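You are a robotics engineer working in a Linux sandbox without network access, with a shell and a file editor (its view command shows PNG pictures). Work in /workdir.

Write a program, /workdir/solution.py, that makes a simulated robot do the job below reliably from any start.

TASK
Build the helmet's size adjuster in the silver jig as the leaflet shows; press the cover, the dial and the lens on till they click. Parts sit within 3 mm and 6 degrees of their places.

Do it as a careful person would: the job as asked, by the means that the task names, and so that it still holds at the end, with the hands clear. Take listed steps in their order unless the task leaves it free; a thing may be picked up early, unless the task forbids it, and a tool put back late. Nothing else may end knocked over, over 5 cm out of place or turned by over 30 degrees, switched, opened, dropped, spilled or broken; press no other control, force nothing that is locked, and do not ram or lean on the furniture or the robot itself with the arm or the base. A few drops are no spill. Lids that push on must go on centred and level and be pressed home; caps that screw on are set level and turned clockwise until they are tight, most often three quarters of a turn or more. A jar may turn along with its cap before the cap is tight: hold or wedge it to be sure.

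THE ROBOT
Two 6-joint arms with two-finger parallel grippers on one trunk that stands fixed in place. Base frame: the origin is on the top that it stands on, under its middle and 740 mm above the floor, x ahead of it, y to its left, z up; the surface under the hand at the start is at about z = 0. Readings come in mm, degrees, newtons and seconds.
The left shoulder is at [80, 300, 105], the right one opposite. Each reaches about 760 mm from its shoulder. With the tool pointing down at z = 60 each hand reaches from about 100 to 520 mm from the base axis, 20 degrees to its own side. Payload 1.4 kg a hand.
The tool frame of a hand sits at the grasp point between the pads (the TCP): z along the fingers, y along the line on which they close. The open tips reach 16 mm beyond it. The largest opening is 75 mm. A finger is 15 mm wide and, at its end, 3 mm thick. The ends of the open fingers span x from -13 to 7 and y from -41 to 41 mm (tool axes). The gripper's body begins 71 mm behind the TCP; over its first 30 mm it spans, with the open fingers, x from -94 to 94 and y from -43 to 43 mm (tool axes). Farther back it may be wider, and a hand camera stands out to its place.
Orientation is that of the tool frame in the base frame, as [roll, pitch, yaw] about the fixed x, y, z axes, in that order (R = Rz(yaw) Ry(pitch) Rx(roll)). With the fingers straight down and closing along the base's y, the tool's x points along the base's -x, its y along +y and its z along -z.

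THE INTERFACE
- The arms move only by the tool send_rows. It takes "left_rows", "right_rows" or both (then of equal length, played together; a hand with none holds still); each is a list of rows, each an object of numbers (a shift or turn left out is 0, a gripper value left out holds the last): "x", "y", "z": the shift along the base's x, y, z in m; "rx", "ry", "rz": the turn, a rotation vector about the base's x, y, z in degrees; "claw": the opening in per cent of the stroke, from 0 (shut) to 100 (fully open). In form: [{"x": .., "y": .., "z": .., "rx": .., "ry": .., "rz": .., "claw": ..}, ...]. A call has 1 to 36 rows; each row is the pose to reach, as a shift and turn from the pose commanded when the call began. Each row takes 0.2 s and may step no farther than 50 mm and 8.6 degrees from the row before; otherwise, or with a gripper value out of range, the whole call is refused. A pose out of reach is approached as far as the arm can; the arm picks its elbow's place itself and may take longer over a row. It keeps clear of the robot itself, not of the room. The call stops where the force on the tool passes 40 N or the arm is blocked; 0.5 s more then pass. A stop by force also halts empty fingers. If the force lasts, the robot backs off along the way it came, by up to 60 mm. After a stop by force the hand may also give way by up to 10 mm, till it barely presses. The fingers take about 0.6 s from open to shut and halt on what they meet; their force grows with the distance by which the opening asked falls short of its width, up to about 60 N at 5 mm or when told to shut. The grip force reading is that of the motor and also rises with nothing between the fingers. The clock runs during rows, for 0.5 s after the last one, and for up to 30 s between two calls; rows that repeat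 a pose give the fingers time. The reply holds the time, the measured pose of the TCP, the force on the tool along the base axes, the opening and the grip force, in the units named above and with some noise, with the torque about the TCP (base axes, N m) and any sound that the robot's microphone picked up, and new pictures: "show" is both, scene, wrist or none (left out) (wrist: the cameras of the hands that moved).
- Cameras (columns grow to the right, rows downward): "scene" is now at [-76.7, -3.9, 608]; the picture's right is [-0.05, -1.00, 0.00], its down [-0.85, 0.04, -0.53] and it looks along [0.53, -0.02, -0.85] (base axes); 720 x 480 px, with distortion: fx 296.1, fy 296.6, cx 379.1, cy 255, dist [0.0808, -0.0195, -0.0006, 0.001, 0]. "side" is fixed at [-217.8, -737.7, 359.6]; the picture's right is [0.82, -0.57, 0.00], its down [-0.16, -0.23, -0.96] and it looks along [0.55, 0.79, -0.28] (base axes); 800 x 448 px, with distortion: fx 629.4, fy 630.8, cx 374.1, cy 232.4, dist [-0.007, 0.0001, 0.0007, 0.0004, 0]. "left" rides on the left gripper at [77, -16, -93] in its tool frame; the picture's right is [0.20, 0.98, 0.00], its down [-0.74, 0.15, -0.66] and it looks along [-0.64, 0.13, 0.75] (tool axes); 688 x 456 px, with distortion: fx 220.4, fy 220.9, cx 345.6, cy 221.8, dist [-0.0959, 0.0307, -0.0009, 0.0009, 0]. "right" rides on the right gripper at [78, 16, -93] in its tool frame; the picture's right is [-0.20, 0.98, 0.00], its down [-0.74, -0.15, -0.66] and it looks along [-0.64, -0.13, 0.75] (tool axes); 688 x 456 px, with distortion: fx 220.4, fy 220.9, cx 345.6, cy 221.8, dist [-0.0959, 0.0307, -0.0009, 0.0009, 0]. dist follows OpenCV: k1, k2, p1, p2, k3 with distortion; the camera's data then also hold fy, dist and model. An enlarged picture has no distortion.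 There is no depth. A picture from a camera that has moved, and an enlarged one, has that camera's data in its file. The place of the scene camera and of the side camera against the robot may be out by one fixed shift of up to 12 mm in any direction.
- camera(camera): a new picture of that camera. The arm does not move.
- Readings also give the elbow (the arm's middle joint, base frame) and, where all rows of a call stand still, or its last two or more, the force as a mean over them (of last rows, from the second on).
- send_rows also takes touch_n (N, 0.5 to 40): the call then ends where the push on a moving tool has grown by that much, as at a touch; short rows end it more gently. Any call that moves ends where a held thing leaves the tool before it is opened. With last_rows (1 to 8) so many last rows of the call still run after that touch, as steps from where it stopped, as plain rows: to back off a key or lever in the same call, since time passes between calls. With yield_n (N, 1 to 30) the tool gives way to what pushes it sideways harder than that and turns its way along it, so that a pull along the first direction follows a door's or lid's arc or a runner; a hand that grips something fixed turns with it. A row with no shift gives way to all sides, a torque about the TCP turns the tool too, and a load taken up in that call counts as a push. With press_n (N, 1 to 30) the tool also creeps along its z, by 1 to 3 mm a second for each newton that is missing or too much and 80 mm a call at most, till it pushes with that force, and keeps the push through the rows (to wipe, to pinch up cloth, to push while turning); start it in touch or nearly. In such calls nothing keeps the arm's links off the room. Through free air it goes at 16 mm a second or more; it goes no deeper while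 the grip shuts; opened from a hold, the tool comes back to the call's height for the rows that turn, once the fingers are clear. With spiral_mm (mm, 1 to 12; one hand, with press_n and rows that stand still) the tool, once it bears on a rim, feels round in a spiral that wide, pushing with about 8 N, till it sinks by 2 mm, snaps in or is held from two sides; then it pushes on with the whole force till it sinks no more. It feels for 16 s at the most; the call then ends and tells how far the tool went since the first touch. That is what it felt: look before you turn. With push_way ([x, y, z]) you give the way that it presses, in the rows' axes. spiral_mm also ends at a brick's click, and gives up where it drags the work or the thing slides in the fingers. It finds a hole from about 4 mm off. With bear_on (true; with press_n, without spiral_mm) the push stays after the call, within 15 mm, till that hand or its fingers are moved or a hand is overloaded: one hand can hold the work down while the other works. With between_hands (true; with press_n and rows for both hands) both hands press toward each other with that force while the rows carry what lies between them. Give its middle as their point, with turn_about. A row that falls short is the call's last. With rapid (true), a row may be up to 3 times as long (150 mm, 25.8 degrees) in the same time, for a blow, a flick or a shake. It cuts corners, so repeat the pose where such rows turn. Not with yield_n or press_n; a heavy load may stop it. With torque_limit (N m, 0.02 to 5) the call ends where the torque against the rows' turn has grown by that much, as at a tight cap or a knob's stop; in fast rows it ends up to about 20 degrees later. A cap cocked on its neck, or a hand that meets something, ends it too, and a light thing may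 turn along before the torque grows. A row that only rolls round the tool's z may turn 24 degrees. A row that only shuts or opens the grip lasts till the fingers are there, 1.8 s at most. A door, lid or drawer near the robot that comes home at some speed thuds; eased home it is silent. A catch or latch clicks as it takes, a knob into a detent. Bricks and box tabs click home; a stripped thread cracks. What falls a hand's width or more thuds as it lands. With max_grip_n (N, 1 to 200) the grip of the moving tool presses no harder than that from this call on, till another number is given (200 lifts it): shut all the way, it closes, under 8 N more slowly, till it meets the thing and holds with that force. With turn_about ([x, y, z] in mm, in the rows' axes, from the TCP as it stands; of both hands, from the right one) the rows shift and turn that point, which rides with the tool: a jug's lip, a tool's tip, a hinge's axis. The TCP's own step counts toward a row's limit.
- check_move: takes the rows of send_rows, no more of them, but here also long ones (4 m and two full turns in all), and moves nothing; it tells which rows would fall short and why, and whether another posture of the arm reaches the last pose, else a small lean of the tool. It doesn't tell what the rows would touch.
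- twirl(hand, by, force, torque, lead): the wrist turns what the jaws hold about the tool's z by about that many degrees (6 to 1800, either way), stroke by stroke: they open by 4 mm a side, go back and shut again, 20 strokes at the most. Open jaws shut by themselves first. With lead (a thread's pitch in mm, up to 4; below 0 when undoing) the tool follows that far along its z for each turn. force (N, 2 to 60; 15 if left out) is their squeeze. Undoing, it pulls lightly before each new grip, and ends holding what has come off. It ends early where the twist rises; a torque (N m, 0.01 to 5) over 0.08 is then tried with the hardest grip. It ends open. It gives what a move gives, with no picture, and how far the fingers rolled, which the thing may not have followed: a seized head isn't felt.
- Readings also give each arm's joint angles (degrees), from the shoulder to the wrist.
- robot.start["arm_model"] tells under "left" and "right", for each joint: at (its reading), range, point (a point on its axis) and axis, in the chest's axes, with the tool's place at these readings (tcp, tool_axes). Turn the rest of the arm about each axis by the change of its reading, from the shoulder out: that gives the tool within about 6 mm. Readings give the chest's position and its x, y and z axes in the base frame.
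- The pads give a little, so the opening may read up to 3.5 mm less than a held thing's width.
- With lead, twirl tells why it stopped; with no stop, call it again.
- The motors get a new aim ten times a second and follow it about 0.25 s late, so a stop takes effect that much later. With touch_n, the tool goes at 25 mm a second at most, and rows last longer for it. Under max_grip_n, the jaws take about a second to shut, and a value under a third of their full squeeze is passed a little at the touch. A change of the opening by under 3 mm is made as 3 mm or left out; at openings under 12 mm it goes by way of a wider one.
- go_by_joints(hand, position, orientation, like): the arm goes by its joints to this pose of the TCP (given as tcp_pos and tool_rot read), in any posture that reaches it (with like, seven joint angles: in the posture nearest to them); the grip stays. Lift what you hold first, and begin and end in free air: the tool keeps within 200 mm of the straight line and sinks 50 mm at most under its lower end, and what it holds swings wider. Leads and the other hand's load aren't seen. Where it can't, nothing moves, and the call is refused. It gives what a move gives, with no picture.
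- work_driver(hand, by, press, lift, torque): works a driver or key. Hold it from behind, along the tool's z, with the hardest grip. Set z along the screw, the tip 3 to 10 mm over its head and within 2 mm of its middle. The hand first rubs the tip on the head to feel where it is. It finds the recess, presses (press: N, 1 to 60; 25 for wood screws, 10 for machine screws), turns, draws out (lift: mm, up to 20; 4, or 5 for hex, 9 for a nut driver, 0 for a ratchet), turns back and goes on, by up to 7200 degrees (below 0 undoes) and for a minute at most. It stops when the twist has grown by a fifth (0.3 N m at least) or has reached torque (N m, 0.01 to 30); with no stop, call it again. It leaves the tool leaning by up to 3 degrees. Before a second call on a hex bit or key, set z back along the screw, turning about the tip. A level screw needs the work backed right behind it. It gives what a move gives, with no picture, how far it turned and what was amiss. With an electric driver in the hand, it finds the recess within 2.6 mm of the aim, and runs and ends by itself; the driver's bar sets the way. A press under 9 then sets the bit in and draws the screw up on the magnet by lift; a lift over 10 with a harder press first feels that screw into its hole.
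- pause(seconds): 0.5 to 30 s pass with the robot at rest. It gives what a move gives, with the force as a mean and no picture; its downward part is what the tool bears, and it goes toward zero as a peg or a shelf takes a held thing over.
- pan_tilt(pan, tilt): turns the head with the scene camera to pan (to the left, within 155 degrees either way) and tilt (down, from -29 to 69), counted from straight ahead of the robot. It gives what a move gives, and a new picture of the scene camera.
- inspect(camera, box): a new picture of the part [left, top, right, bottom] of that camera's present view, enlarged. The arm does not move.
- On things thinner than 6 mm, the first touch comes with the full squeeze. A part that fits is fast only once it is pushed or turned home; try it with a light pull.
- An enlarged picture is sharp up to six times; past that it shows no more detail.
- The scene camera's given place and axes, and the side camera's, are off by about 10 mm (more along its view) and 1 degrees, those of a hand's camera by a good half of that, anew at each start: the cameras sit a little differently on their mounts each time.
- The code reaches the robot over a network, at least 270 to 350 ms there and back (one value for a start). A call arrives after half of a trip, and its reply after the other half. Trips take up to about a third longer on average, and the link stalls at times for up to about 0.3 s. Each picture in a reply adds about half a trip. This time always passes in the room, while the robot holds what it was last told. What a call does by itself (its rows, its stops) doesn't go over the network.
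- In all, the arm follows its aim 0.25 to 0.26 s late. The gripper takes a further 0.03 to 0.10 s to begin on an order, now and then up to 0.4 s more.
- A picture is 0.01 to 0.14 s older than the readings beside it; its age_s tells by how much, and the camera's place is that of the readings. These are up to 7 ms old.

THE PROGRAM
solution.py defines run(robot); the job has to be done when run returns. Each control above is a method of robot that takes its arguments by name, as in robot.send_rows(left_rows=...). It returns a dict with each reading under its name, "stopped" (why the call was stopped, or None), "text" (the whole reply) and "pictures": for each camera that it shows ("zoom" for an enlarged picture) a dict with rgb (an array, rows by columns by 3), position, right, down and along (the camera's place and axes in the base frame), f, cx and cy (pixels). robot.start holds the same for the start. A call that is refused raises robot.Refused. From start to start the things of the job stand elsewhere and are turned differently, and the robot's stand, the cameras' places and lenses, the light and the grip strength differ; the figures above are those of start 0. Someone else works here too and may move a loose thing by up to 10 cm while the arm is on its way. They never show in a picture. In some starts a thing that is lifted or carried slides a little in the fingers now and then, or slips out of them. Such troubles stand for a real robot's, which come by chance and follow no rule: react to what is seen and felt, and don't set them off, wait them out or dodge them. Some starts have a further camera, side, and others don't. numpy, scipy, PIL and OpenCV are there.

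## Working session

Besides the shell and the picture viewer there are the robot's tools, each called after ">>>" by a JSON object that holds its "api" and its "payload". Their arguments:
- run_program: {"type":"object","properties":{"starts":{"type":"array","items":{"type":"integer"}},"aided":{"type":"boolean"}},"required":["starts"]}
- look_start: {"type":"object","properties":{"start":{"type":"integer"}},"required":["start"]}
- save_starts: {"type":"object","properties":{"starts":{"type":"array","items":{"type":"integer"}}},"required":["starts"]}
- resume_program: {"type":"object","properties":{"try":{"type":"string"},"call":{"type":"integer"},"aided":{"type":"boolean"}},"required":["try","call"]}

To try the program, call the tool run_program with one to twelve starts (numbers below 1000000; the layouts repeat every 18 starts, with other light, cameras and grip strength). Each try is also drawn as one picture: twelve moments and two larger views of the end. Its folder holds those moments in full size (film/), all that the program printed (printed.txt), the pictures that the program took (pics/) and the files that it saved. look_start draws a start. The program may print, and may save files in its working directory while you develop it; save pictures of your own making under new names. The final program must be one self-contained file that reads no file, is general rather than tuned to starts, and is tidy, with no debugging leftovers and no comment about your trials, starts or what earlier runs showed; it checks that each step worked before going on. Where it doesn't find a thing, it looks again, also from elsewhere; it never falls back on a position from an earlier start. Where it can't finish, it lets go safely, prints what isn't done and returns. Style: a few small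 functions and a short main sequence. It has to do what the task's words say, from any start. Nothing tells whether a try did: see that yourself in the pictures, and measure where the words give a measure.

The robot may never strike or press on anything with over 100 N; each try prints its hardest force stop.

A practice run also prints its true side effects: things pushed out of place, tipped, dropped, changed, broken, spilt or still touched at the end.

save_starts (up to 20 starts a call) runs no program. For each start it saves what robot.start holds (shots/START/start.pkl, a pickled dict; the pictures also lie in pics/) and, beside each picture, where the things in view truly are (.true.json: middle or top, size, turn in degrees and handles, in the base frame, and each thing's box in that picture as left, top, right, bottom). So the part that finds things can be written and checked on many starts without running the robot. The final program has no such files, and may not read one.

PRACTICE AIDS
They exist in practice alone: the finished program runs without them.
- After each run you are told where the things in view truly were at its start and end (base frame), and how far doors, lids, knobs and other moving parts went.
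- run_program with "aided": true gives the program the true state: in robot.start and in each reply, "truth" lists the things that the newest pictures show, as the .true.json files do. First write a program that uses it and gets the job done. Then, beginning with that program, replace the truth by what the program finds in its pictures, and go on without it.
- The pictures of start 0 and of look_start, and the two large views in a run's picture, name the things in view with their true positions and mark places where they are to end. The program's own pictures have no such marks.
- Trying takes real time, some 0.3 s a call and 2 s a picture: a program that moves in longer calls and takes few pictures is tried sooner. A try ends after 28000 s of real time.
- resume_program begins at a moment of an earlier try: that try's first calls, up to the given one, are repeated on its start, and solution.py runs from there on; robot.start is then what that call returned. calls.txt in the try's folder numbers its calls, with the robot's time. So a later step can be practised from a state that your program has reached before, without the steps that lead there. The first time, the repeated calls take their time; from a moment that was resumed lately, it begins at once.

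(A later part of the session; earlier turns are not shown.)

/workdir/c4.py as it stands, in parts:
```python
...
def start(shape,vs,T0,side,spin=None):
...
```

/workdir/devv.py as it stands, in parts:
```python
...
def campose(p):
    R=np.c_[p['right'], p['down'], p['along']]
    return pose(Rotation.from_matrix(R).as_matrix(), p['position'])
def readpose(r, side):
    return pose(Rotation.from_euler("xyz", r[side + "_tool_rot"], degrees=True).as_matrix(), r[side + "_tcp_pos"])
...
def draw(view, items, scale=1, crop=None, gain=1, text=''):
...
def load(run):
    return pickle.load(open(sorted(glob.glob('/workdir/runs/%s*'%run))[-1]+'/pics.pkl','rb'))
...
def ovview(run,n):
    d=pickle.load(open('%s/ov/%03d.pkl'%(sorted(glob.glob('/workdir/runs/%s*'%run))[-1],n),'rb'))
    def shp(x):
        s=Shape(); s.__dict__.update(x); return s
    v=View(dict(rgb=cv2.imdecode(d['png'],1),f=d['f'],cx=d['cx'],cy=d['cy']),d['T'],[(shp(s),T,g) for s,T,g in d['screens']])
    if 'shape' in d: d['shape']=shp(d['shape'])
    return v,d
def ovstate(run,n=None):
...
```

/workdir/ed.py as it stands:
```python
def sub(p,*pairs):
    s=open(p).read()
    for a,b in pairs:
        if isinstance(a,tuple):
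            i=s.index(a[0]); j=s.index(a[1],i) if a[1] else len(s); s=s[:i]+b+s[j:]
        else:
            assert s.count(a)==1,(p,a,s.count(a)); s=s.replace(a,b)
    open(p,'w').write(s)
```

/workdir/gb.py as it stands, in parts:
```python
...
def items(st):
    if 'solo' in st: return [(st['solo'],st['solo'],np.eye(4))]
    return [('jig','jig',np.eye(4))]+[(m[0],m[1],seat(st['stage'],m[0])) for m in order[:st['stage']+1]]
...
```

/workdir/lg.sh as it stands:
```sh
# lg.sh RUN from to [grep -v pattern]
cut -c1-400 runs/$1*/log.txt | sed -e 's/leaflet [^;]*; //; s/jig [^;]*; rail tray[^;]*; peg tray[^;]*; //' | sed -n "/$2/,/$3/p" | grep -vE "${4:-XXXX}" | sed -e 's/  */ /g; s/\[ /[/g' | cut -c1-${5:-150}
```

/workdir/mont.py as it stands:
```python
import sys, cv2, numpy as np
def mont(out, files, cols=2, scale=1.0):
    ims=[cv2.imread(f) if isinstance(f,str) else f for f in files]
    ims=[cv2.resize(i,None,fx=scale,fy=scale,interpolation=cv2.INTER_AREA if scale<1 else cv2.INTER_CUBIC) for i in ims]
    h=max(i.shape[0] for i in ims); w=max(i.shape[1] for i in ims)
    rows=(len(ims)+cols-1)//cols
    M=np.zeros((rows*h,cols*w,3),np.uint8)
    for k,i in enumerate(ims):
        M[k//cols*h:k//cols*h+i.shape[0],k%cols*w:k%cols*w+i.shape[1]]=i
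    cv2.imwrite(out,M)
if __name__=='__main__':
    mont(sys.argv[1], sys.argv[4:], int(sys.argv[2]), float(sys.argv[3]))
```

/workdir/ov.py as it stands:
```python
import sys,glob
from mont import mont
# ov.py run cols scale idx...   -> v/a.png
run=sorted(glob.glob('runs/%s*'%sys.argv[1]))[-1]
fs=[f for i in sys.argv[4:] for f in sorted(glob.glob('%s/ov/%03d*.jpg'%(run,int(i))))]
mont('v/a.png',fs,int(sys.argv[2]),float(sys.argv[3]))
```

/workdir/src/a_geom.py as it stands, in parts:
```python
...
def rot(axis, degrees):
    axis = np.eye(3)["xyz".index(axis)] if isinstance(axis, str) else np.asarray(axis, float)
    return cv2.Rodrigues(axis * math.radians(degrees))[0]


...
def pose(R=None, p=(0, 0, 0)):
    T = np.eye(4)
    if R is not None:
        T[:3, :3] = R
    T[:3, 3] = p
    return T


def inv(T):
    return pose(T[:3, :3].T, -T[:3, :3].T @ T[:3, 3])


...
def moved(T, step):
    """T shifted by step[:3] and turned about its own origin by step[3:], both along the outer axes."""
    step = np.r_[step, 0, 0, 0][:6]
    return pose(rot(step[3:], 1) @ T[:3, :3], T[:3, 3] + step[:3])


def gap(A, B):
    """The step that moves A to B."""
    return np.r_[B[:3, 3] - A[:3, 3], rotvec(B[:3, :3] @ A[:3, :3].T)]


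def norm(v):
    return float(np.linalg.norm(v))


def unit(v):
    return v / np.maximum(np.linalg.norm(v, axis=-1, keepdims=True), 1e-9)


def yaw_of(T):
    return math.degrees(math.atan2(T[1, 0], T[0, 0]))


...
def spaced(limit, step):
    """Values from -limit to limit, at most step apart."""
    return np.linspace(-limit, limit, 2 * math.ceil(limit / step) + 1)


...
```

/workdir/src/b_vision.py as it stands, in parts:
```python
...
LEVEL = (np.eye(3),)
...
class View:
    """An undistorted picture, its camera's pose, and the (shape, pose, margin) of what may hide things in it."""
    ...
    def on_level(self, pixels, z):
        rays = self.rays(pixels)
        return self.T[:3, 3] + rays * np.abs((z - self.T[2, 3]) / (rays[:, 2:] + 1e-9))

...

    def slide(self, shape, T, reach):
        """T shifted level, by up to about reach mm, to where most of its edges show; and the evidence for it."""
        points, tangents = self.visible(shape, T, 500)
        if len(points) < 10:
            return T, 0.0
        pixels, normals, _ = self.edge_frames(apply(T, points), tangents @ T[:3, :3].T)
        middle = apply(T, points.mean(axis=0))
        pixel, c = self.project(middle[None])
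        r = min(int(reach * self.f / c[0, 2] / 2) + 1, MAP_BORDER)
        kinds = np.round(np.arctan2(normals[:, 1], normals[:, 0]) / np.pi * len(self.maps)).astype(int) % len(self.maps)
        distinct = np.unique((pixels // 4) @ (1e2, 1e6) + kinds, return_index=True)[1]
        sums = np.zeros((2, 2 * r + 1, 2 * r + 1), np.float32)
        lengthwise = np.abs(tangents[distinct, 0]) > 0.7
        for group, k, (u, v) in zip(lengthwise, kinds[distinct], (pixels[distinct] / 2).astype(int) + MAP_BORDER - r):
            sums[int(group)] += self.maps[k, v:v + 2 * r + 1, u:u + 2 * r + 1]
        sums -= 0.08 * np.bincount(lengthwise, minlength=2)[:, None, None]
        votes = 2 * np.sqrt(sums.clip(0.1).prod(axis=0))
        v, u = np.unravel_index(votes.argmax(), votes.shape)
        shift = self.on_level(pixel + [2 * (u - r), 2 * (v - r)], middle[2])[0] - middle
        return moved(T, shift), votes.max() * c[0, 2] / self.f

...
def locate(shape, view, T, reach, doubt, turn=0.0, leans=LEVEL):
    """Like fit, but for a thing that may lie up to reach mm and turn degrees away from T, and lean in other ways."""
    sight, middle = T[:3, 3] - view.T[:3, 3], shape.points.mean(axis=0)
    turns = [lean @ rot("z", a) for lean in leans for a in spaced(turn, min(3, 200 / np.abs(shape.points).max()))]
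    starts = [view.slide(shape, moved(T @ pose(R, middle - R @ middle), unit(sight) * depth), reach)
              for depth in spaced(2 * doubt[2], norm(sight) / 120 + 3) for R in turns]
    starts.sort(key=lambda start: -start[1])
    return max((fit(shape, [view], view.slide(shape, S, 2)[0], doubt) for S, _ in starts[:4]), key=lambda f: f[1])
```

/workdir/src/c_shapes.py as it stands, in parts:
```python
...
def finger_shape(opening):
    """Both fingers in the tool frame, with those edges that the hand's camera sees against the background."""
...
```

```bash
cd /workdir && python ov.py 014_start65 2 0.9 3 4; grep -h -B1 "error" runs/01[34]*/log.txt | grep -v '^--' | cut -c1-120 | sed -e 's/  */ /g'; cat runs/014_start65/printed.txt; ls runs/014_start65/pics | head -30
```

```text
 #2 jig 0.84 [ -1.3 -13.1 2.8 -1.2 -1.6 -2.4] at [339.4 -53.1 2.8] tilt 2
 error left [ 1.4 -1.0 -1.3 1.9 -0.5 1.0]
 #21 jig 0.66 [ 0.1 -7.1 -2.2 -2.1 1.4 1.1] at [340.8 -47.1 -2.2] tilt 3
 error right [ 0.5 -6.1 1.8 -2.4 0.5 -1.6]
 #5 jig 0.75 [ 2.5 -13.8 2.9 -0.8 -2.9 -2.2] at [342.9 46.4 2.9] tilt 3
 error left [ 2.2 1.3 -2.2 2.8 -1.2 -0.1]
 #2 jig 0.80 [-0.4 -3.3 2.3 -0.8 -0.5 2.8] at [239.8 6.7 2.3] tilt 1
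 error left [ 0.5 1.5 -2.1 0.9 -0.0 -3.3]
 #68 jig 0.69 [ 2.2 -12.9 -1.2 -2.0 1.5 -1.9] at [242.4 -2.8 -1.2] tilt 3
 error right [ 1.5 -1.3 0.8 -2.5 -0.3 0.3]
 #4 jig 0.84 [ 0.0 -9.3 4.1 -1.5 -1.7 0.7] at [290.3 -99.1 4.1] tilt 2
 error left [ 1.2 1.8 -2.1 2.2 -0.6 -1.9]
 #23 jig 0.71 [ 1.2 16.9 3.4 2.7 -2.9 1.5] at [291.4 -73.0 3.4] tilt 4
 error right [-2.0 5.2 -2.7 3.9 -0.2 0.5]
 #2 jig 0.82 [-5.8 2.5 -1.4 -1.2 3.2 2.5] at [334.6 12.5 -1.4] tilt 3
 error left [-1.7 -0.4 0.9 -1.3 3.1 -0.9]
 #35 jig 0.70 [ 0.4 9.7 3.6 2.0 -1.3 -2.4] at [340.7 19.7 3.6] tilt 2
 error right [-0.8 3.2 -2.6 2.4 -0.5 3.1]
 #2 jig 0.77 [ 0.9 -8.3 1.8 -1.2 -1.4 -1.2] at [341.2 51.7 1.8] tilt 2
 error left [ 0.8 2.2 -1.2 1.9 0.0 0.4]
 #74 jig 0.66 [-8.0 18.7 7.8 4.1 -0.5 0.3] at [332.2 78.7 7.8] tilt 4
 error right [-1.2 5.7 -3.5 3.5 -2.2 0.8]
 #3 jig 0.83 [-0.2 5.0 -1.9 1.8 1.7 -2.0] at [290.2 115.0 -1.9] tilt 2
 error left [-0.6 -7.5 1.4 -2.5 -0.2 2.6]
 #61 jig 0.62 [-5.0 9.3 4.9 1.5 0.1 1.1] at [285.4 119.3 4.9] tilt 1
 error right [-0.6 -0.4 -3.3 1.2 -0.8 -0.5]
 #2 jig 0.77 [ 1.8 -7.5 2.1 -0.9 -1.5 0.1] at [341.5 52.4 2.1] tilt 2
 error left [ 0.9 1.2 -1.8 1.7 -0.3 -1.0]
 #57 jig 0.64 [-2.6 4.3 -0.2 0.5 0.5 1.9] at [337.1 64.3 -0.2] tilt 1
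 error right [ 0.1 -1.5 0.3 0.1 -0.8 -2.0]
 #2 jig 0.87 [-2.1 6.7 2.6 2.4 0.0 -2.7] at [338.0 -33.2 2.6] tilt 2
 error right [ 0.2 4.3 -2.3 1.6 -1.8 2.5]
 #12 jig 0.73 [ 2.9 9.0 -1.8 2.0 0.8 -0.1] at [343.0 -30.9 -1.8] tilt 2
 error left [-0.7 -4.1 0.5 -2.1 -0.6 0.9]
 #3 jig 0.83 [ 7.2 19.0 -4.4 3.7 2.1 1.8] at [347.0 -20.9 -4.4] tilt 4
 error left [-1.9 -8.9 1.5 -4.2 -0.7 0.2]
 #30 jig 0.76 [ 2.8 -8.3 -1.4 -2.0 1.3 0.6] at [342.6 -48.2 -1.4] tilt 2
 error right [ 0.9 -6.4 1.0 -2.3 0.5 -1.5]
 #3 jig 0.79 [ 3.3 5.9 -0.6 1.4 -0.0 1.1] at [243.7 15.9 -0.6] tilt 1
 error left [-0.4 -2.0 0.4 -1.2 -0.8 -0.7]
 #36 jig 0.70 [-4.3 -3.8 -0.5 0.2 2.7 -0.9] at [236.1 6.1 -0.5] tilt 3
 error right [ 1.4 0.2 0.1 -1.2 -2.4 -0.5]
 #2 jig 0.74 [ 4.3 6.2 -1.1 2.4 -0.3 -4.9] at [244.7 -84.0 -1.1] tilt 2
 error left [-0.4 -4.9 0.2 -2.1 -1.1 5.3]
 #6 jig 0.87 [-1.2 5.9 1.9 1.2 0.1 -1.2] at [239.3 -84.2 1.9] tilt 1
 error right [-0.3 0.2 -1.6 0.8 -0.9 1.4]
 #2 jig 0.82 [-4.0 11.7 -3.7 0.5 3.3 4.1] at [335.8 21.8 -3.7] tilt 3
 error left [-2.1 -1.7 3.0 -2.7 2.0 -2.1]
 #12 jig 0.79 [-3.6 6.3 -1.7 1.3 1.1 2.3] at [336.1 16.3 -1.7] tilt 2
 error right [ 0.2 -1.2 1.9 0.3 -1.7 -2.5]
 #2 jig 0.81 [-2.5 8.3 1.3 1.2 -0.2 2.6] at [288.0 18.4 1.3] tilt 1
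 error right [-0.6 -0.8 -1.0 1.1 -0.6 -2.0]
 #8 jig 0.63 [ -0.2 -18.6 4.1 -1.7 -2.9 1.4] at [290.2 -8.5 4.1] tilt 3
 error left [ 2.7 -0.3 -3.5 3.2 -1.0 -4.1]
 #3 jig 0.81 [ 2.8 -12.5 3.1 -1.0 -2.7 -2.1] at [342.9 47.5 3.1] tilt 3
 error left [ 1.8 1.3 -2.5 2.7 -1.0 0.2]
 #50 jig 0.44 [-2.7 -5.6 -1.7 0.4 2.8 -1.4] at [337.4 54.3 -1.7] tilt 3
 error right [ 1.6 -0.4 0.0 -1.4 -2.5 -0.1]
 #3 jig 0.36 [ 5.4 -24.2 8.2 -1.1 -8.0 1.3] at [ 296.0 -114.2 8.2] tilt 8
 error left [ 5.3 0.5 -4.4 5.7 -5.7 -7.0]
Trying again, as the fingers missed the housing.
Trying again, as the fingers missed the housing.
Trying again, as the housing isn't where it seemed to be.
Trying again, as the fingers missed the housing.
Trying again, as the housing isn't where it seemed to be.
Trying again, as the housing isn't where it seemed to be.
Trying again, as the housing isn't where it seemed to be.
Trying again, as the housing isn't where it seemed to be.
Trying again, as the housing isn't where it seemed to be.
Trying again, as the housing is out of reach.
Stopped, as the housing could not be fitted. Not fitted: housing, left band, right band, pinion, cover, ratchet ring, spacer, dial, lamp board, lens
000_left.json
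000_left.png
000_right.json
000_right.png
000_scene.json
000_scene.png
000_side.json
000_side.png
001_scene.json
001_scene.png
005_zoom.json
005_zoom.png
006_zoom.json
006_zoom.png
007_zoom.json
007_zoom.png
008_zoom.json
008_zoom.png
009_zoom.json
009_zoom.png
010_zoom.json
010_zoom.png
014_zoom.json
014_zoom.png
016_zoom.json
016_zoom.png
017_zoom.json
017_zoom.png
018_zoom.json
018_zoom.png
```

View /workdir/v/a.png

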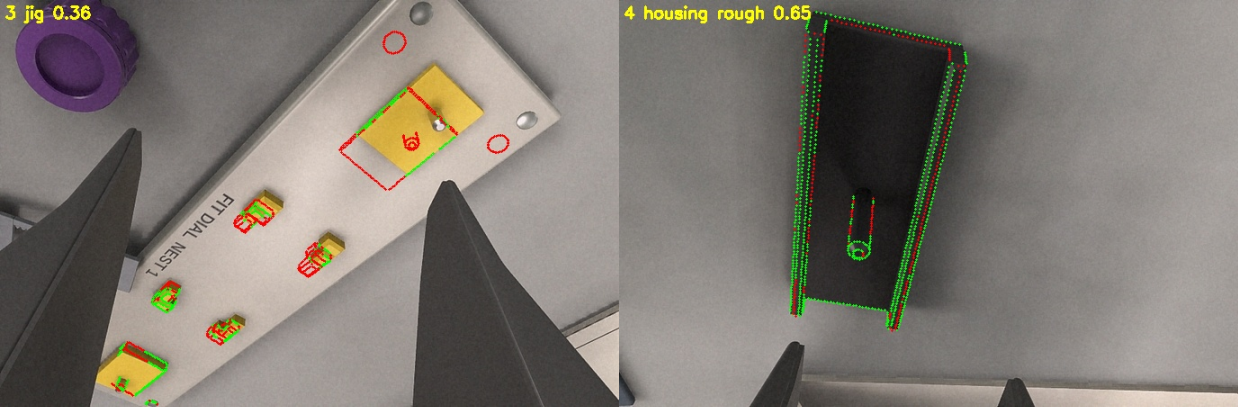

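```bash
cd /workdir && cat > t20.py <<'E'
from devv import *
import re
v,d=ovview('014_start65',3)
s,T=d['shape'],d['expected']
for name,args in dict(old=(30,(10,10,4,2,2,4),10), wide=(50,(10,10,4,2,2,4),10), deep=(50,(10,10,8,3,3,4),10),
   leans=(50,(10,10,6,2,2,4),10,LEVEL+tuple(rot(a,k) for a in 'xy' for k in (5,-5)))).items():
    t=time.time(); S,sh=locate(s,v,T,*args); print(name,gap(T,S),round(sh,2),round(time.time()-t,1))
E
python t20.py
```

```text
old [  5.42 -24.16   8.17  -1.14  -8.     1.34] 0.36 0.7
wide [  5.42 -24.16   8.17  -1.14  -8.     1.34] 0.36 0.7
deep [  6.48 -25.6    7.07  -1.4   -9.11   1.26] 0.36 0.9
leans [  6.54 -25.7    7.01  -1.38  -9.17   1.27] 0.36 2.4
```

```bash
cd /workdir && bash lg.sh 014_start52 "#1 " "== left" "XXXX" 190 | head -60
```

```text
 #1 search housing 3.2 (159,228,0 t0); left band 4.1 (226,379,3 t2); right band 2.2 (372,119,6 t6); pinion 2.2 (178,-355,-0 t1); cover 4.6 (240,453,-1 t0); ratchet ring 7.8 (361,-229,7 t4); 
== housing t=11
 snapshot call 9
 plan housing right cost 86 tilt 40 lean 40 room 6.0 [75.2 460.9 69.2 -37.0 17.1 21.2]
 go room 52 [1.3 0.8 0.6 0.4 -0.3 -0.1] F [0.0, -0.3, 0.7] open 75.0
 #2 jig 0.81 [-2.5 8.3 1.3 1.2 -0.2 2.6] at [288.0 18.4 1.3] tilt 1
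 error right [-0.6 -0.8 -1.0 1.1 -0.6 -2.0]
 go room 24 [-0.1 -1.0 4.9 -0.1 -0.2 -0.3] F [-0.1, -0.2, 1.5] open 43.0
 #3 housing rough 0.43 [0.2 42.3 -4.7 0.8 -5.2 -0.3] at [159.6 270.4 -4.6] tilt 5
TROUBLE the housing isn't where it seemed to be
 go room 38 [0.9 -4.6 -0.9 -0.2 -0.2 0.6] F [0.2, -0.3, -1.1] open 51.0
 #4 search housing 1.6 (159,228,0 t0); left band 4.0 (223,375,9 t2); right band 2.2 (372,120,6 t6); pinion 2.2 (178,-355,-0 t1); cover 4.6 (240,453,-1 t0); ratchet ring 7.7 (361,-229,8 t4); 
 snapshot call 24
 plan housing right cost 86 tilt 40 lean 40 room 6.0 [75.2 461.0 69.2 -37.0 17.1 21.2]
 go room 41 [-0.8 1.4 5.0 -0.2 0.0 -0.4] F [0.4, 0.5, 0.5] open 43.0
 #5 housing rough 0.43 [2.1 39.5 -5.2 1.7 -5.5 -0.3] at [161.5 267.6 -5.0] tilt 6
TROUBLE the housing isn't where it seemed to be
 go room 38 [-0.7 -5.2 1.1 -0.6 -0.5 0.4] F [-0.8, -3.8, 1.7] open 51.0
 #6 search housing 0.8 (159,228,0 t0); left band 4.0 (225,378,4 t2); right band 2.2 (372,119,6 t6); pinion 2.2 (178,-355,-0 t1); cover 4.6 (240,453,-1 t0); ratchet ring 7.7 (361,-229,7 t4); 
 go room 45 [-1.7 -0.3 1.1 -0.3 -0.8 0.2] F [-2.7, -1.0, -0.4] open 75.0
 go room 82 [0.3 4.4 0.7 -0.1 -0.2 -0.2] F [-1.1, 0.3, -0.5] open 51.0
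 #7 search housing 0.8 (159,228,0 t0); left band 4.0 (225,378,4 t2); right band 2.2 (372,119,6 t6); pinion 2.2 (178,-355,-0 t1); cover 4.6 (240,453,-1 t0); ratchet ring 7.7 (361,-229,7 t4); 
 snapshot call 45
 go room 73 [-0.5 -1.6 -1.2 0.4 0.0 -0.1] F [-1.8, -2.4, 1.5] open 51.0
 go room 48 [-0.7 -0.7 -2.5 0.8 0.3 0.1] F [1.8, -1.4, 1.2] open 75.0
 #8 jig 0.63 [-0.2 -18.6 4.1 -1.7 -2.9 1.4] at [290.2 -8.5 4.1] tilt 3
 error left [2.7 -0.3 -3.5 3.2 -1.0 -4.1]
 go room 32 [1.0 -0.3 1.9 -0.0 -0.2 -0.3] F [0.2, -1.0, -0.3] open 75.0
 #9 scout housing 0.3 None
 go room 32 [-0.4 0.3 -1.2 0.2 -0.1 -0.0] F [0.9, 0.1, 0.1] open 75.0
 #10 scout housing 0.3 None
 go room 42 [0.2 -0.2 0.5 -0.4 -0.3 0.4] F [-0.8, 1.8, -0.7] open 75.0
 #11 scout housing 0.3 None
 go room 4 [9.7 -5.9 37.0 0.0 0.1 2.5] F [0.0, -2.0, 0.1] open 75.0
 #12 scout housing 0.8 (array([147.1, 214.0, -0.3]), 0)
 #13 housing rough 0.85 [8.3 1.4 -3.1 -1.9 0.6 -0.2] at [155.5 215.4 -3.4] tilt 2
 plan housing right cost 87 tilt 32 lean 30 room 2.3 [76.7 476.3 77.1 -27.5 13.1 21.3]
 go room 38 [2.5 2.5 -1.6 -0.7 -0.2 -0.1] F [0.2, 0.8, 0.8] open 75.0
 go room 40 [0.4 0.3 6.2 0.2 -0.2 -0.2] F [0.0, -0.5, 0.6] open 43.0
 #14 housing rough 0.47 [7.4 27.5 1.6 -11.6 -4.1 -1.3] at [162.9 242.9 -1.7] tilt 14
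TROUBLE the housing isn't where it seemed to be
 go room 41 [1.0 -3.2 2.1 -0.4 -0.1 0.3] F [-1.2, -1.2, 0.4] open 51.0
 #15 search housing 0.8 (247,377,-0 t1); left band 2.2 (372,120,6 t6); right band 1.6 (223,376,7 t2); pinion 2.2 (178,-355,-0 t1); cover 4.6 (240,453,-1 t0); ratchet ring 7.7 (361,-229,8 t4)
 go room 45 [-1.3 2.0 1.8 -0.1 -0.7 0.3] F [-4.3, 0.4, -2.1] open 75.0
 go room 80 [4.4 2.6 1.1 -0.0 -0.1 -0.0] F [0.9, -0.5, 0.3] open 51.0
 #16 search housing 0.8 (247,377,-0 t1); left band 2.2 (372,120,6 t6); right band 1.6 (223,376,7 t2); pinion 2.2 (178,-355,-0 t1); cover 4.6 (240,453,-1 t0); ratchet ring 7.7 (361,-229,8 t4)
 snapshot call 80
 go room 73 [-4.1 -1.9 -0.7 0.7 -0.2 -0.0] F [-0.5, -1.0, -0.5] open 51.0
 go room 45 [-2.9 -0.7 -0.1 -0.2 0.9 -0.6] F [-1.2, -0.4, -0.8] open 75.0
 #17 scout housing 0.3 None
 go room 32 [1.0 -0.7 -0.5 -0.3 -0.3 0.9] F [0.9, -0.2, -0.8] open 75.0
 #18 scout housing 0.3 None
 go room 40 [-0.8 -1.5 -0.9 0.3 -0.1 -0.7] F [-2.1, -2.9, -1.5] open 75.0
 #19 scout housing 0.3 None
 go room 31 [2.5 0.5 0.9 -0.3 -0.6 0.5] F [-2.5, 0.4, -0.4] open 75.0
 #20 scout housing 0.3 None
 go room 26 [1.3 2.5 1.2 0.2 0.1 -0.5] F [1.2, 0.9, 0.9] open 75.0
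 #21 scout housing 0.3 None
 go room 32 [-1.6 0.5 -1.3 -0.3 -0.2 -0.1] F [0.4, 3.8, 2.0] open 75.0
 #22 scout housing 0.3 None
```

```bash
cd /workdir && python ov.py 014_start52 3 0.62 2 3 9 10 12 13 14 5 17
```

```text
(no output)
```

View /workdir/v/a.png

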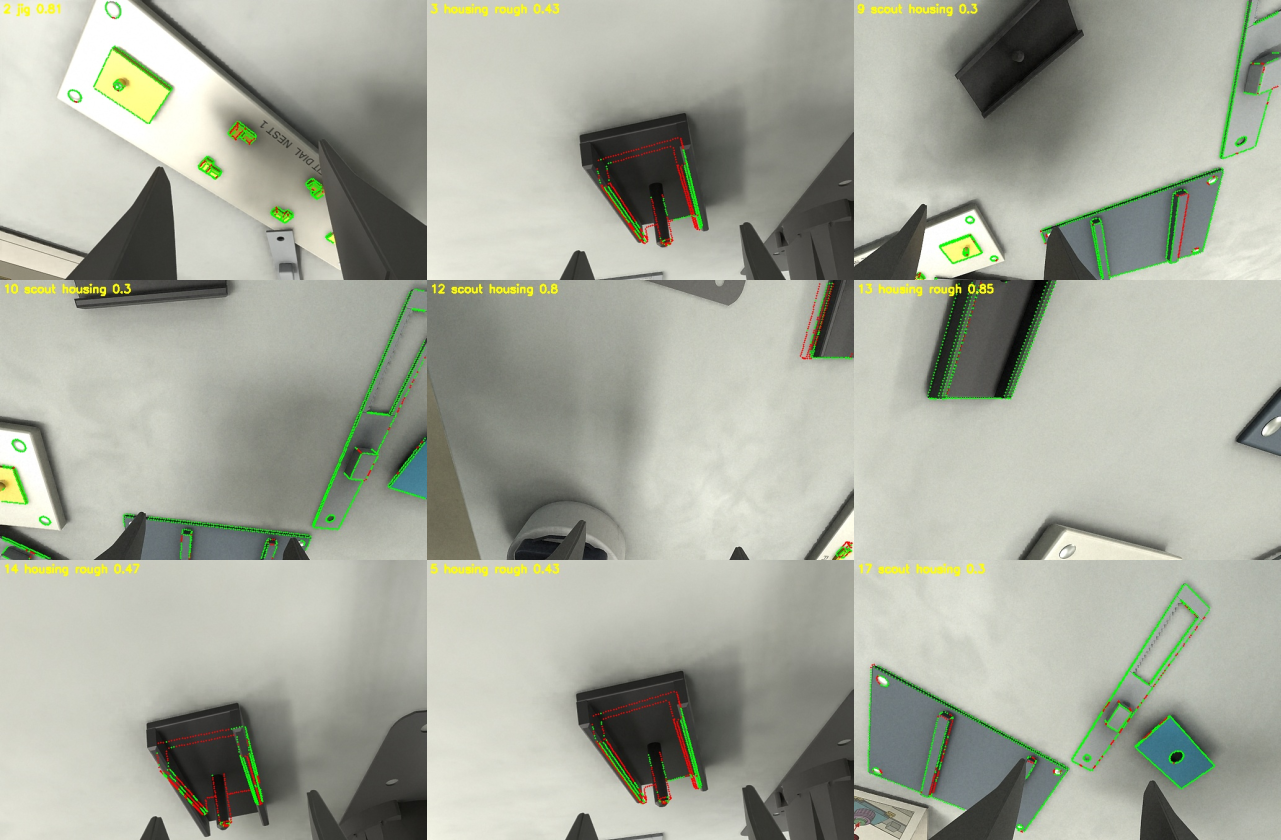

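```bash
cd /workdir && cp -r src src_014 && python - <<'E'
from ed import sub
sub('src/b_vision.py',
('''    def slide(self, shape, T, reach):
        """T shifted level, by up to about reach mm, to where most of its edges show; and the evidence for it."""''',
'''    def slide(self, shape, T, reach, rise=0.0):
        """T shifted across the view, by up to about reach mm and rise mm in height, to where most of its edges show;
        and the evidence for it."""'''),
('''        shift = self.on_level(pixel + [2 * (u - r), 2 * (v - r)], middle[2])[0] - middle
''','''        step = 2 * np.array([u - r, v - r])
        level = middle[2] + np.clip(self.T[2, :2] @ step * c[0, 2] / self.f, -rise, rise)
        shift = self.on_level(pixel + step, level)[0] - middle
'''),
('''moved(T @ pose(R, middle - R @ middle), unit(sight) * depth), reach)
              for depth in spaced(2 * doubt[2], norm(sight) / 120 + 3) for R in turns]''',
'''moved(T @ pose(R, middle - R @ middle), unit(sight) * depth), reach, 3 * doubt[2])
              for depth in spaced(3 * doubt[2], norm(sight) / 120 + 3) for R in turns]'''))
E
cat > t20.py <<'E'
from devv import *
v,d=ovview('014_start65',3)
s,T=d['shape'],d['expected']
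for name,args in dict(old=(30,(10,10,4,2,2,4),10), wide=(50,(10,10,4,2,2,4),10), deep=(50,(10,10,8,3,3,4),10),
   leans=(50,(10,10,6,2,2,4),10,LEVEL+tuple(rot(a,k) for a in 'xy' for k in (5,-5))),
   more=(50,(10,10,12,2,2,4),15,LEVEL+tuple(rot(a,k) for a in 'xy' for k in (5,-5,10,-10)))).items():
    t=time.time(); S,sh=locate(s,v,T,*args); print(name,gap(T,S),round(sh,2),round(time.time()-t,1))
cv2.imwrite('v/a.png',np.hstack([draw(v,[(s,T)]),draw(v,[(s,S)])]))
print(T[:3,3],yaw_of(T),v.T)
for n in 3,5,14:
    v,d=ovview('014_start52',n); s,T=d['shape'],d['expected']
    leans = [rot("x", a) for a in (0, 12, -12)] + [rot("y", a) for a in (10, -10)]
    t=time.time(); S,sh=locate(s,v,T, 25, (10, 10, 7, 3, 3, 4), 6, leans); print(n,gap(T,S),round(sh,2),round(time.time()-t,1))
E
python t20.py
```

```text
old [-2.26 -9.86 17.04 -1.52 -2.01  1.03] 0.84 0.8
wide [-2.26 -9.86 17.04 -1.52 -2.01  1.03] 0.84 0.8
deep [-2.25 -9.86 17.03 -1.52 -2.03  1.03] 0.84 1.0
leans [-2.26 -9.86 17.04 -1.52 -2.01  1.03] 0.84 3.0
more [-2.26 -9.86 17.04 -1.52 -2.01  1.03] 0.84 13.5
[290.6  -90.02   0.  ] -90.02217172857505 [[  0.74   0.51   0.44 184.95]
 [  0.67  -0.56  -0.48  53.21]
 [  0.     0.65  -0.76 184.39]
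 [  0.     0.     0.     1.  ]]
3 [ 2.54  9.97  6.22 -0.22 -1.45 -0.44] 0.59 1.1
5 [ 3.65  9.4   6.03 -0.32 -1.41 -0.58] 0.6 1.1
14 [ 8.18 19.44  8.85  2.85 -1.47  0.43] 0.7 1.0
```

View /workdir/v/a.png

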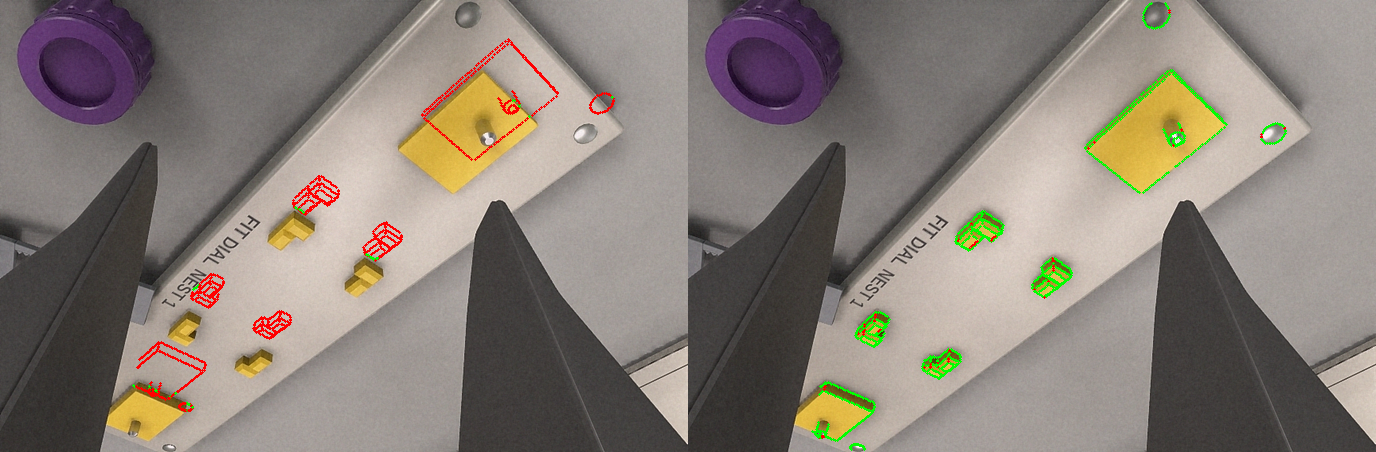

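```bash
cd /workdir && cat > t21.py <<'E'
from devv import *
for run in sorted(glob.glob('runs/01[34]*')):
    name=run[5:]
    b=ovstate(name); out=[]
    for a in b.arms:
        m0=inv(readpose(a.robot.start,a.side))@campose(a.robot.start['pictures'][a.side])
        out.append(gap(m0,a.mount))
    print(name,*out)
v,d=ovview('014_start65',3)
s,T,g=v.screens[0]; v.screens=[]
cv2.imwrite('v/a.png',draw(v,[(s,T)],1.5))
E
python t21.py
```

```text
013_start36 [-1.52 -0.96  5.68 -0.68 -0.14  0.72] [-8.84 -2.27  9.22  0.24  0.01 -0.7 ]
013_start38 [ 2.89 -0.88 -4.26 -0.02 -0.59 -0.28] [0. 0. 0. 0. 0. 0.]
013_start40 [ 6.33 -1.02 -5.68 -0.2  -0.17  1.08] [-6.74 -1.79 10.34 -0.23  0.25 -0.12]
013_start47 [-3.83  0.94 12.73 -0.72  0.11 -0.63] [ 0.72  7.36 -1.95  0.72  0.11 -0.2 ]
014_start37 [ 0.69  0.25 -2.08  0.5   0.59 -0.59] [ 1.56 -8.18 -1.72 -0.07  0.64  0.77]
014_start41 [-1.46  0.72 -1.26  0.12  0.77  0.58] [-0.87 -0.64 -1.01 -0.01 -0.02 -0.03]
014_start42 [-5.3  -1.51 -0.66  0.49  0.14 -0.18] [-10.73   3.66   2.45   0.1    0.8   -0.58]
014_start43 [ 4.22 -0.04 -1.15 -0.11 -0.02  0.04] [-2.88 -3.58  7.35  0.25  0.16 -0.32]
014_start44 [ 2.42 -3.11  1.16  0.02  0.27  0.01] [ 7.51 -6.98 -2.63  0.78  0.28  0.38]
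014_start45 [-7.39  2.26  5.52  0.02 -0.65  0.14] [-0.35 -1.71 -2.71  0.08  0.   -0.31]
014_start46 [ 2.08  2.15  0.19 -0.3   0.79 -0.22] [-2.03 -5.37  5.44  0.05  0.88 -0.37]
014_start49 [-2.68 -1.03  6.53 -0.25  0.39  0.24] [ 3.98 -2.92 -2.72  0.22  0.74 -0.72]
014_start51 [ 9.69  3.29  1.83 -0.13 -0.63 -0.17] [-1.69 -4.76 -3.67 -0.33  0.32  0.29]
014_start52 [-1.12 -1.36  4.45 -0.59  0.4  -0.1 ] [-1.3   0.45 -2.39  0.18  0.51 -0.37]
014_start56 [-1.71  3.07  3.63  0.16  0.56 -0.29] [-6.53  2.09  7.08  0.33  0.16  0.12]
014_start65 [0. 0. 0. 0. 0. 0.] [0. 0. 0. 0. 0. 0.]
```

View /workdir/v/a.png

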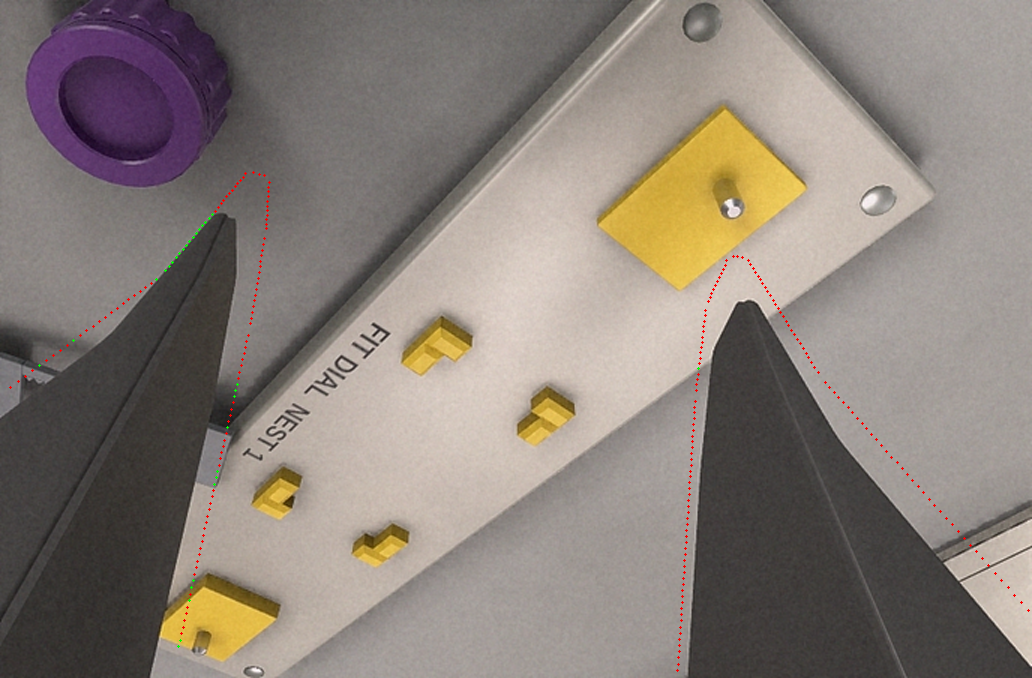

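```bash
cd /workdir && cat runs/014_start65/calls.txt | sed -n 17,24p; cat > t22.py <<'E'
from devv import *
b=ovstate('014_start65',17); a=b.arms[0]
import PIL.Image
f=sorted(glob.glob('runs/014_start65/pics/*_zoom.json'))
for x in f[11:15]:
    j=json.load(open(x)); print(x,{k:j[k] for k in j if k in('position','f','cx','cy','camera','name')})
x=[x for x in f if json.load(open(x))['position'][2]<500][0]
j=json.load(open(x)); j['rgb']=np.array(PIL.Image.open(x[:-4]+'png').convert('RGB'))
v=View(j,a.mount); s=finger_shape(75.0)
T,sh=locate(s,v,np.eye(4),25,(7,7,7,.6,.6,.6)); print(x,gap(np.eye(4),T),sh)
cv2.imwrite('v/a.png',np.hstack([draw(v,[(s,np.eye(4))]),draw(v,[(s,T)])]))
E
python t22.py
```

```text
17 47.5 s inspect
18 56.3 s send_rows
19 56.7 s inspect
20 60.2 s send_rows
21 60.6 s inspect
22 65.0 s send_rows
23 65.4 s inspect
24 68.6 s send_rows
runs/014_start65/pics/020_zoom.json {'position': [-79.9, -0.0, 605.0], 'f': 913.8, 'cx': -82.5, 'cy': 435.7}
runs/014_start65/pics/023_zoom.json {'position': [317.1, 280.4, 206.5], 'f': 645.5, 'cx': 368.5, 'cy': 254.2}
runs/014_start65/pics/025_zoom.json {'position': [186.1, 54.1, 184.7], 'f': 551.9, 'cx': 332.4, 'cy': 215.5}
runs/014_start65/pics/028_zoom.json {'position': [526.0, 276.5, 150.0], 'f': 652.2, 'cx': 324.1, 'cy': 451.5}
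runs/014_start65/pics/023_zoom.json [  0.65  -2.02 -12.68  -0.54  -0.35  -0.54] 0.944907546043396
```

View /workdir/v/a.png

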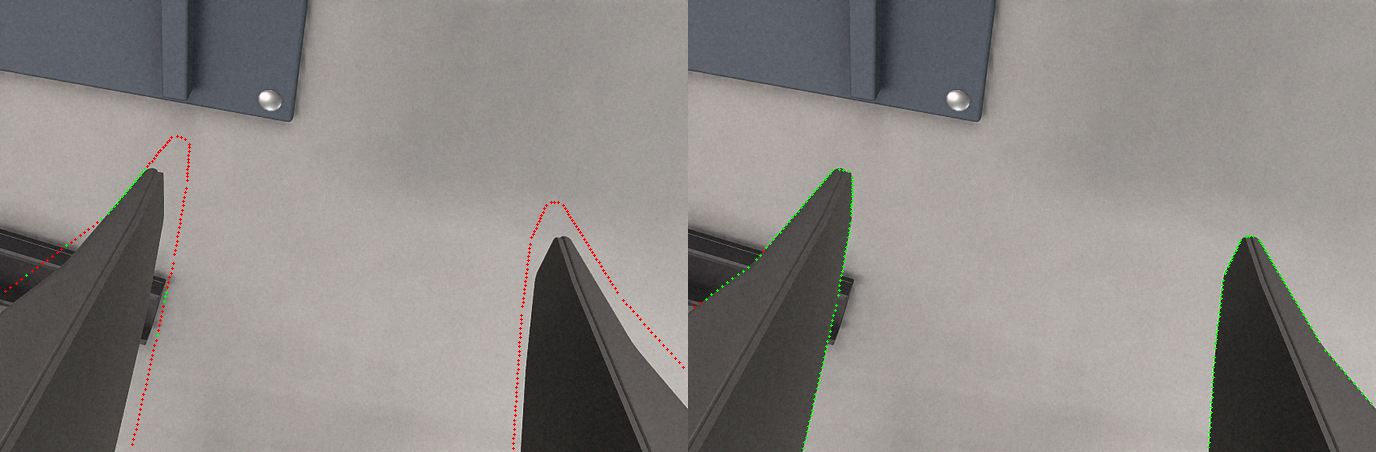

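```bash
cd /workdir && bash lg.sh 014_start37 "== dial" "XXXX" "go room|scout" 150 | head -50; echo; bash lg.sh 014_start44 "== dial" "== lamp" "down |go room| jig " 130 | head -60
```

```text
== dial t=585
 snapshot call 332
 plan dial right cost 8 tilt 0 lean 0 room 10.0 [23.2 447.6 84.4 0.1 0.1 51.8]
 #96 dial rough 0.68 [0.7 -6.7 -2.6 -1.3 -1.9 5.4] at [460.2 -172.8 -2.5] tilt 2
 #97 dial fine 0.70 [-1.0 0.6 0.4 -0.1 -0.0 0.0] at [459.2 -172.2 -2.1] tilt 2
 grasp [-0.0 -0.1 0.5 0.1 -0.2 0.0] F [-0.5, -1.4, -0.3] open 46.8
 shut F [-1.3, 0.1, -0.1] open 34.5
 #98 dial held 0.71 [0.3 0.6 0.3 -0.2 -0.1 -0.0] at [461.9 -170.4 23.9] tilt 3
 seating 4 None
 #99 dial held 0.74 [0.0 -0.1 0.1 -0.0 0.1 -0.0] at [339.5 9.9 53.8] tilt 0
 #100 jig 0.55 [0.8 1.5 0.7 2.3 -0.5 -0.0] at [341.1 11.5 0.7] tilt 2
 #101 pinion seated 0.00 [0.1 -0.1 0.2 0.0 0.0 -12.0] at [340.0 10.2 14.7] tilt 0
 probe [0.0 0.0 0.0]
 #102 dial held 0.75 [-0.0 0.0 -0.0 0.0 0.0 0.0] at [341.0 10.9 43.0] tilt 0
 #103 jig 0.54 [0.6 0.1 -0.6 0.5 0.7 -0.5] at [341.0 10.1 -0.6] tilt 1
 #104 pinion seated 0.00 [0.1 -0.1 0.2 0.0 0.0 -12.0] at [340.0 10.2 14.7] tilt 0
 ready [0.0 -0.4 13.8 -0.1 -0.0 0.1] F [-0.5, -0.9, -0.7] open 34.5
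 down 9 [0.8 0.3 12.0 -0.0 -0.1 0.1] F [-0.6, 0.2, 0.3] open 34.5
 down 5 [-0.4 0.2 3.4 -0.1 0.0 0.1] F [-1.7, 0.8, 0.5] open 34.5
 down 0 [-0.2 0.1 1.6 0.0 0.0 0.1] F [-1.0, 0.0, 1.8] open 34.5
 press [-0.0 0.4 0.8 0.3 -0.1 0.0] F [0.2, 1.6, 6.2] open 34.5
 open F [-0.8, 0.5, -0.8] open 46.5
 #105 jig 0.48 [-0.1 -0.8 0.2 -0.5 0.2 0.3] at [340.3 9.2 0.2] tilt 1
 #106 dial seated 0.46 [-0.2 -0.1 0.0 -0.0 -0.0 6.0] at [339.8 10.2 28.1] tilt 0
TROUBLE the dial doesn't sit right
 #107 search dial 0.0; lamp board 4.3 (143,-153,-0 t0); lens 6.4 (474,-233,-1 t0)
 #108 search dial 0.0; lamp board 4.3 (143,-153,-0 t0); lens 6.4 (474,-233,-1 t0)
 snapshot call 377
TROUBLE the dial isn't to be seen
 #126 search dial 0.0; lamp board 4.2 (143,-153,-0 t0); lens 6.3 (474,-233,-1 t0)
 #127 search dial 0.0; lamp board 4.2 (143,-153,-0 t0); lens 6.3 (474,-233,-1 t0)
 snapshot call 436
TROUBLE the dial isn't to be seen
 #145 search dial 0.0; lamp board 4.3 (143,-153,-0 t0); lens 6.3 (474,-233,-1 t0)
 #146 search dial 0.0; lamp board 4.3 (143,-153,-0 t0); lens 6.3 (474,-233,-1 t0)
 snapshot call 495
TROUBLE the dial isn't to be seen
 #164 search dial 0.0; lamp board 4.2 (143,-153,-0 t0); lens 6.4 (474,-233,-1 t0)
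 #165 search dial 0.0; lamp board 4.2 (143,-153,-0 t0); lens 6.4 (474,-233,-1 t0)
 snapshot call 554
TROUBLE the dial isn't to be seen
 #183 search dial 0.0; lamp board 4.3 (143,-153,-0 t0); lens 6.4 (474,-233,-1 t0)
 #184 search dial 0.0; lamp board 4.3 (143,-153,-0 t0); lens 6.4 (474,-233,-1 t0)
 snapshot call 613
TROUBLE the dial isn't to be seen
 #202 search dial 0.0; lamp board 4.2 (143,-153,-0 t0); lens 6.3 (474,-233,-1 t0)
 #203 search dial 0.0; lamp board 4.2 (143,-153,-0 t0); lens 6.3 (474,-233,-1 t0)
 snapshot call 672
TROUBLE the dial isn't to be seen
 #221 search dial 0.0; lamp board 4.3 (143,-153,-0 t0); lens 6.4 (474,-233,-1 t0)

== dial t=444
 snapshot call 270
 plan dial right cost 4 tilt 0 lean 0 room 10.2 [-3.5 271.6 84.4 0.2 -0.0 3.5]
 #85 dial rough 0.77 [1.8 -6.5 -5.2 1.0 -3.1 12.0] at [288.4 -323.1 -4.9] tilt 3
 #86 dial fine 0.74 [-1.4 -0.7 0.6 -0.2 -0.4 -0.0] at [287.0 -323.8 -4.4] tilt 3
 grasp [-0.1 0.1 -0.3 0.3 -0.3 -0.3] F [0.8, 0.1, 0.3] open 46.6
 shut F [-0.5, 0.6, -0.6] open 34.4
 #87 dial held 0.80 [-0.5 0.2 1.7 -0.1 0.2 -0.0] at [285.5 -324.0 22.5] tilt 3
 seating 4 None
 #88 dial held 0.78 [-0.1 -0.0 -0.0 0.0 0.1 0.0] at [339.6 -40.0 55.1] tilt 0
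 #90 pinion seated 0.00 [-0.1 0.0 0.2 0.0 0.0 -12.0] at [339.7 -41.4 14.7] tilt 0
 probe [0.0 0.0 0.0]
 #91 dial held 0.78 [0.1 -0.0 -0.0 0.1 -0.0 -0.0] at [339.9 -42.1 40.8] tilt 0
 #93 pinion seated 0.00 [-0.1 0.0 0.2 0.0 0.0 -12.0] at [339.7 -41.4 14.7] tilt 0
 #94 dial held 0.79 [-0.1 -0.0 0.0 -0.1 0.1 0.0] at [339.8 -41.6 40.9] tilt 0
 #96 pinion seated 0.00 [-0.1 0.0 0.2 0.0 0.0 -12.0] at [339.7 -41.4 14.7] tilt 0
 ready [0.0 -0.5 13.6 -0.2 0.4 -0.2] F [1.2, 1.2, -1.0] open 34.4
 press [-0.0 1.1 4.2 1.1 -0.5 0.1] F [1.7, 0.1, 6.0] open 34.4
 probe [0.0 0.0 0.0]
 #97 dial held 0.79 [0.0 -0.0 -0.0 0.0 0.0 -0.0] at [340.4 -41.6 41.8] tilt 0
 #99 pinion seated 0.00 [-0.1 0.0 0.2 0.0 0.0 -12.0] at [339.7 -41.4 14.7] tilt 0
 ready [-0.3 0.1 13.9 -0.3 0.3 -0.0] F [-0.8, -0.7, -0.1] open 34.4
 press [0.7 0.8 4.9 0.9 -0.6 0.0] F [1.9, 1.1, 6.6] open 34.4
 probe [1.2 0.0 0.0]
 #100 dial held 0.78 [0.0 -0.0 -0.0 -0.0 -0.0 -0.0] at [340.9 -41.2 42.2] tilt 1
 #102 pinion seated 0.00 [-0.1 0.0 0.2 0.0 0.0 -12.0] at [339.7 -41.4 14.7] tilt 0
 ready [0.3 0.6 14.1 0.7 -0.2 0.1] F [-0.1, -0.3, 0.3] open 34.4
 press [0.1 0.6 4.9 0.5 -0.5 0.2] F [1.1, 0.1, 6.8] open 34.4
 probe [-0.6 1.0 0.0]
 #103 dial held 0.78 [-0.0 0.0 0.0 0.1 0.0 -0.0] at [340.0 -41.3 41.2] tilt 0
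 #105 pinion seated 0.00 [-0.1 0.0 0.2 0.0 0.0 -12.0] at [339.7 -41.4 14.7] tilt 0
 ready [-0.6 -0.0 14.0 0.4 0.0 0.1] F [-0.4, 1.0, 0.3] open 34.4
 press [0.8 0.1 5.2 0.4 -0.6 -0.1] F [0.4, 0.8, 6.0] open 34.4
 probe [-0.6 -1.0 0.0]
 #106 dial held 0.79 [-0.0 0.0 0.0 -0.1 0.0 0.0] at [340.1 -41.6 41.5] tilt 0
 #108 pinion seated 0.00 [-0.1 0.0 0.2 0.0 0.0 -12.0] at [339.7 -41.4 14.7] tilt 0
 ready [0.4 -0.2 14.0 0.1 -0.1 0.1] F [0.8, 0.3, -0.8] open 34.4
 press [0.7 0.4 4.9 0.8 -0.7 -0.2] F [-1.4, 0.2, 6.6] open 34.4
 probe [0.6 1.0 0.0]
 #109 dial held 0.79 [0.0 -0.0 -0.0 0.0 0.0 0.0] at [340.0 -41.9 41.4] tilt 1
 #111 pinion seated 0.00 [-0.1 0.0 0.2 0.0 0.0 -12.0] at [339.7 -41.4 14.7] tilt 0
 ready [-0.3 -0.2 13.2 0.3 -0.3 -0.2] F [-1.2, -0.4, -0.8] open 34.4
 press [0.6 0.9 5.8 0.5 -0.5 -0.0] F [0.8, 1.4, 6.9] open 34.4
 probe [-1.2 0.0 0.0]
 #112 dial held 0.79 [-0.0 0.0 0.0 0.0 0.0 0.0] at [340.1 -40.9 41.9] tilt 0
 #114 pinion seated 0.00 [-0.1 0.0 0.2 0.0 0.0 -12.0] at [339.7 -41.4 14.7] tilt 0
 ready [0.0 0.0 14.2 -0.3 0.4 0.1] F [1.4, 0.6, 0.0] open 34.4
 press [-0.9 0.7 5.1 0.6 -0.5 0.2] F [0.5, 1.3, 5.9] open 34.4
 probe [0.6 -1.0 0.0]
 #115 dial held 0.79 [0.0 0.0 -0.0 0.0 -0.0 -0.0] at [339.6 -40.4 41.0] tilt 1
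 #117 pinion seated 0.00 [-0.1 0.0 0.2 0.0 0.0 -12.0] at [339.7 -41.4 14.7] tilt 0
 ready [0.1 0.1 14.8 0.6 -0.6 0.1] F [-0.2, 0.0, 0.7] open 34.4
 press [0.3 0.7 5.1 0.4 -0.0 -0.2] F [0.5, -0.7, 7.0] open 34.4
 probe [1.9 1.1 0.0]
 #118 dial held 0.78 [0.1 -0.0 -0.1 -0.0 -0.0 -0.0] at [340.9 -41.9 40.9] tilt 0
 #120 pinion seated 0.00 [-0.1 0.0 0.2 0.0 0.0 -12.0] at [339.7 -41.4 14.7] tilt 0
 ready [-2.2 -0.9 11.9 -0.2 0.7 -0.1] F [3.2, 1.8, -0.2] open 34.4
 press [0.8 0.5 5.5 0.8 -1.1 -0.1] F [1.7, 0.4, 6.0] open 34.4
 probe [-1.9 1.1 0.0]
 #121 dial held 0.78 [-0.0 0.0 0.0 0.1 0.1 -0.0] at [339.9 -41.8 41.6] tilt 1
```

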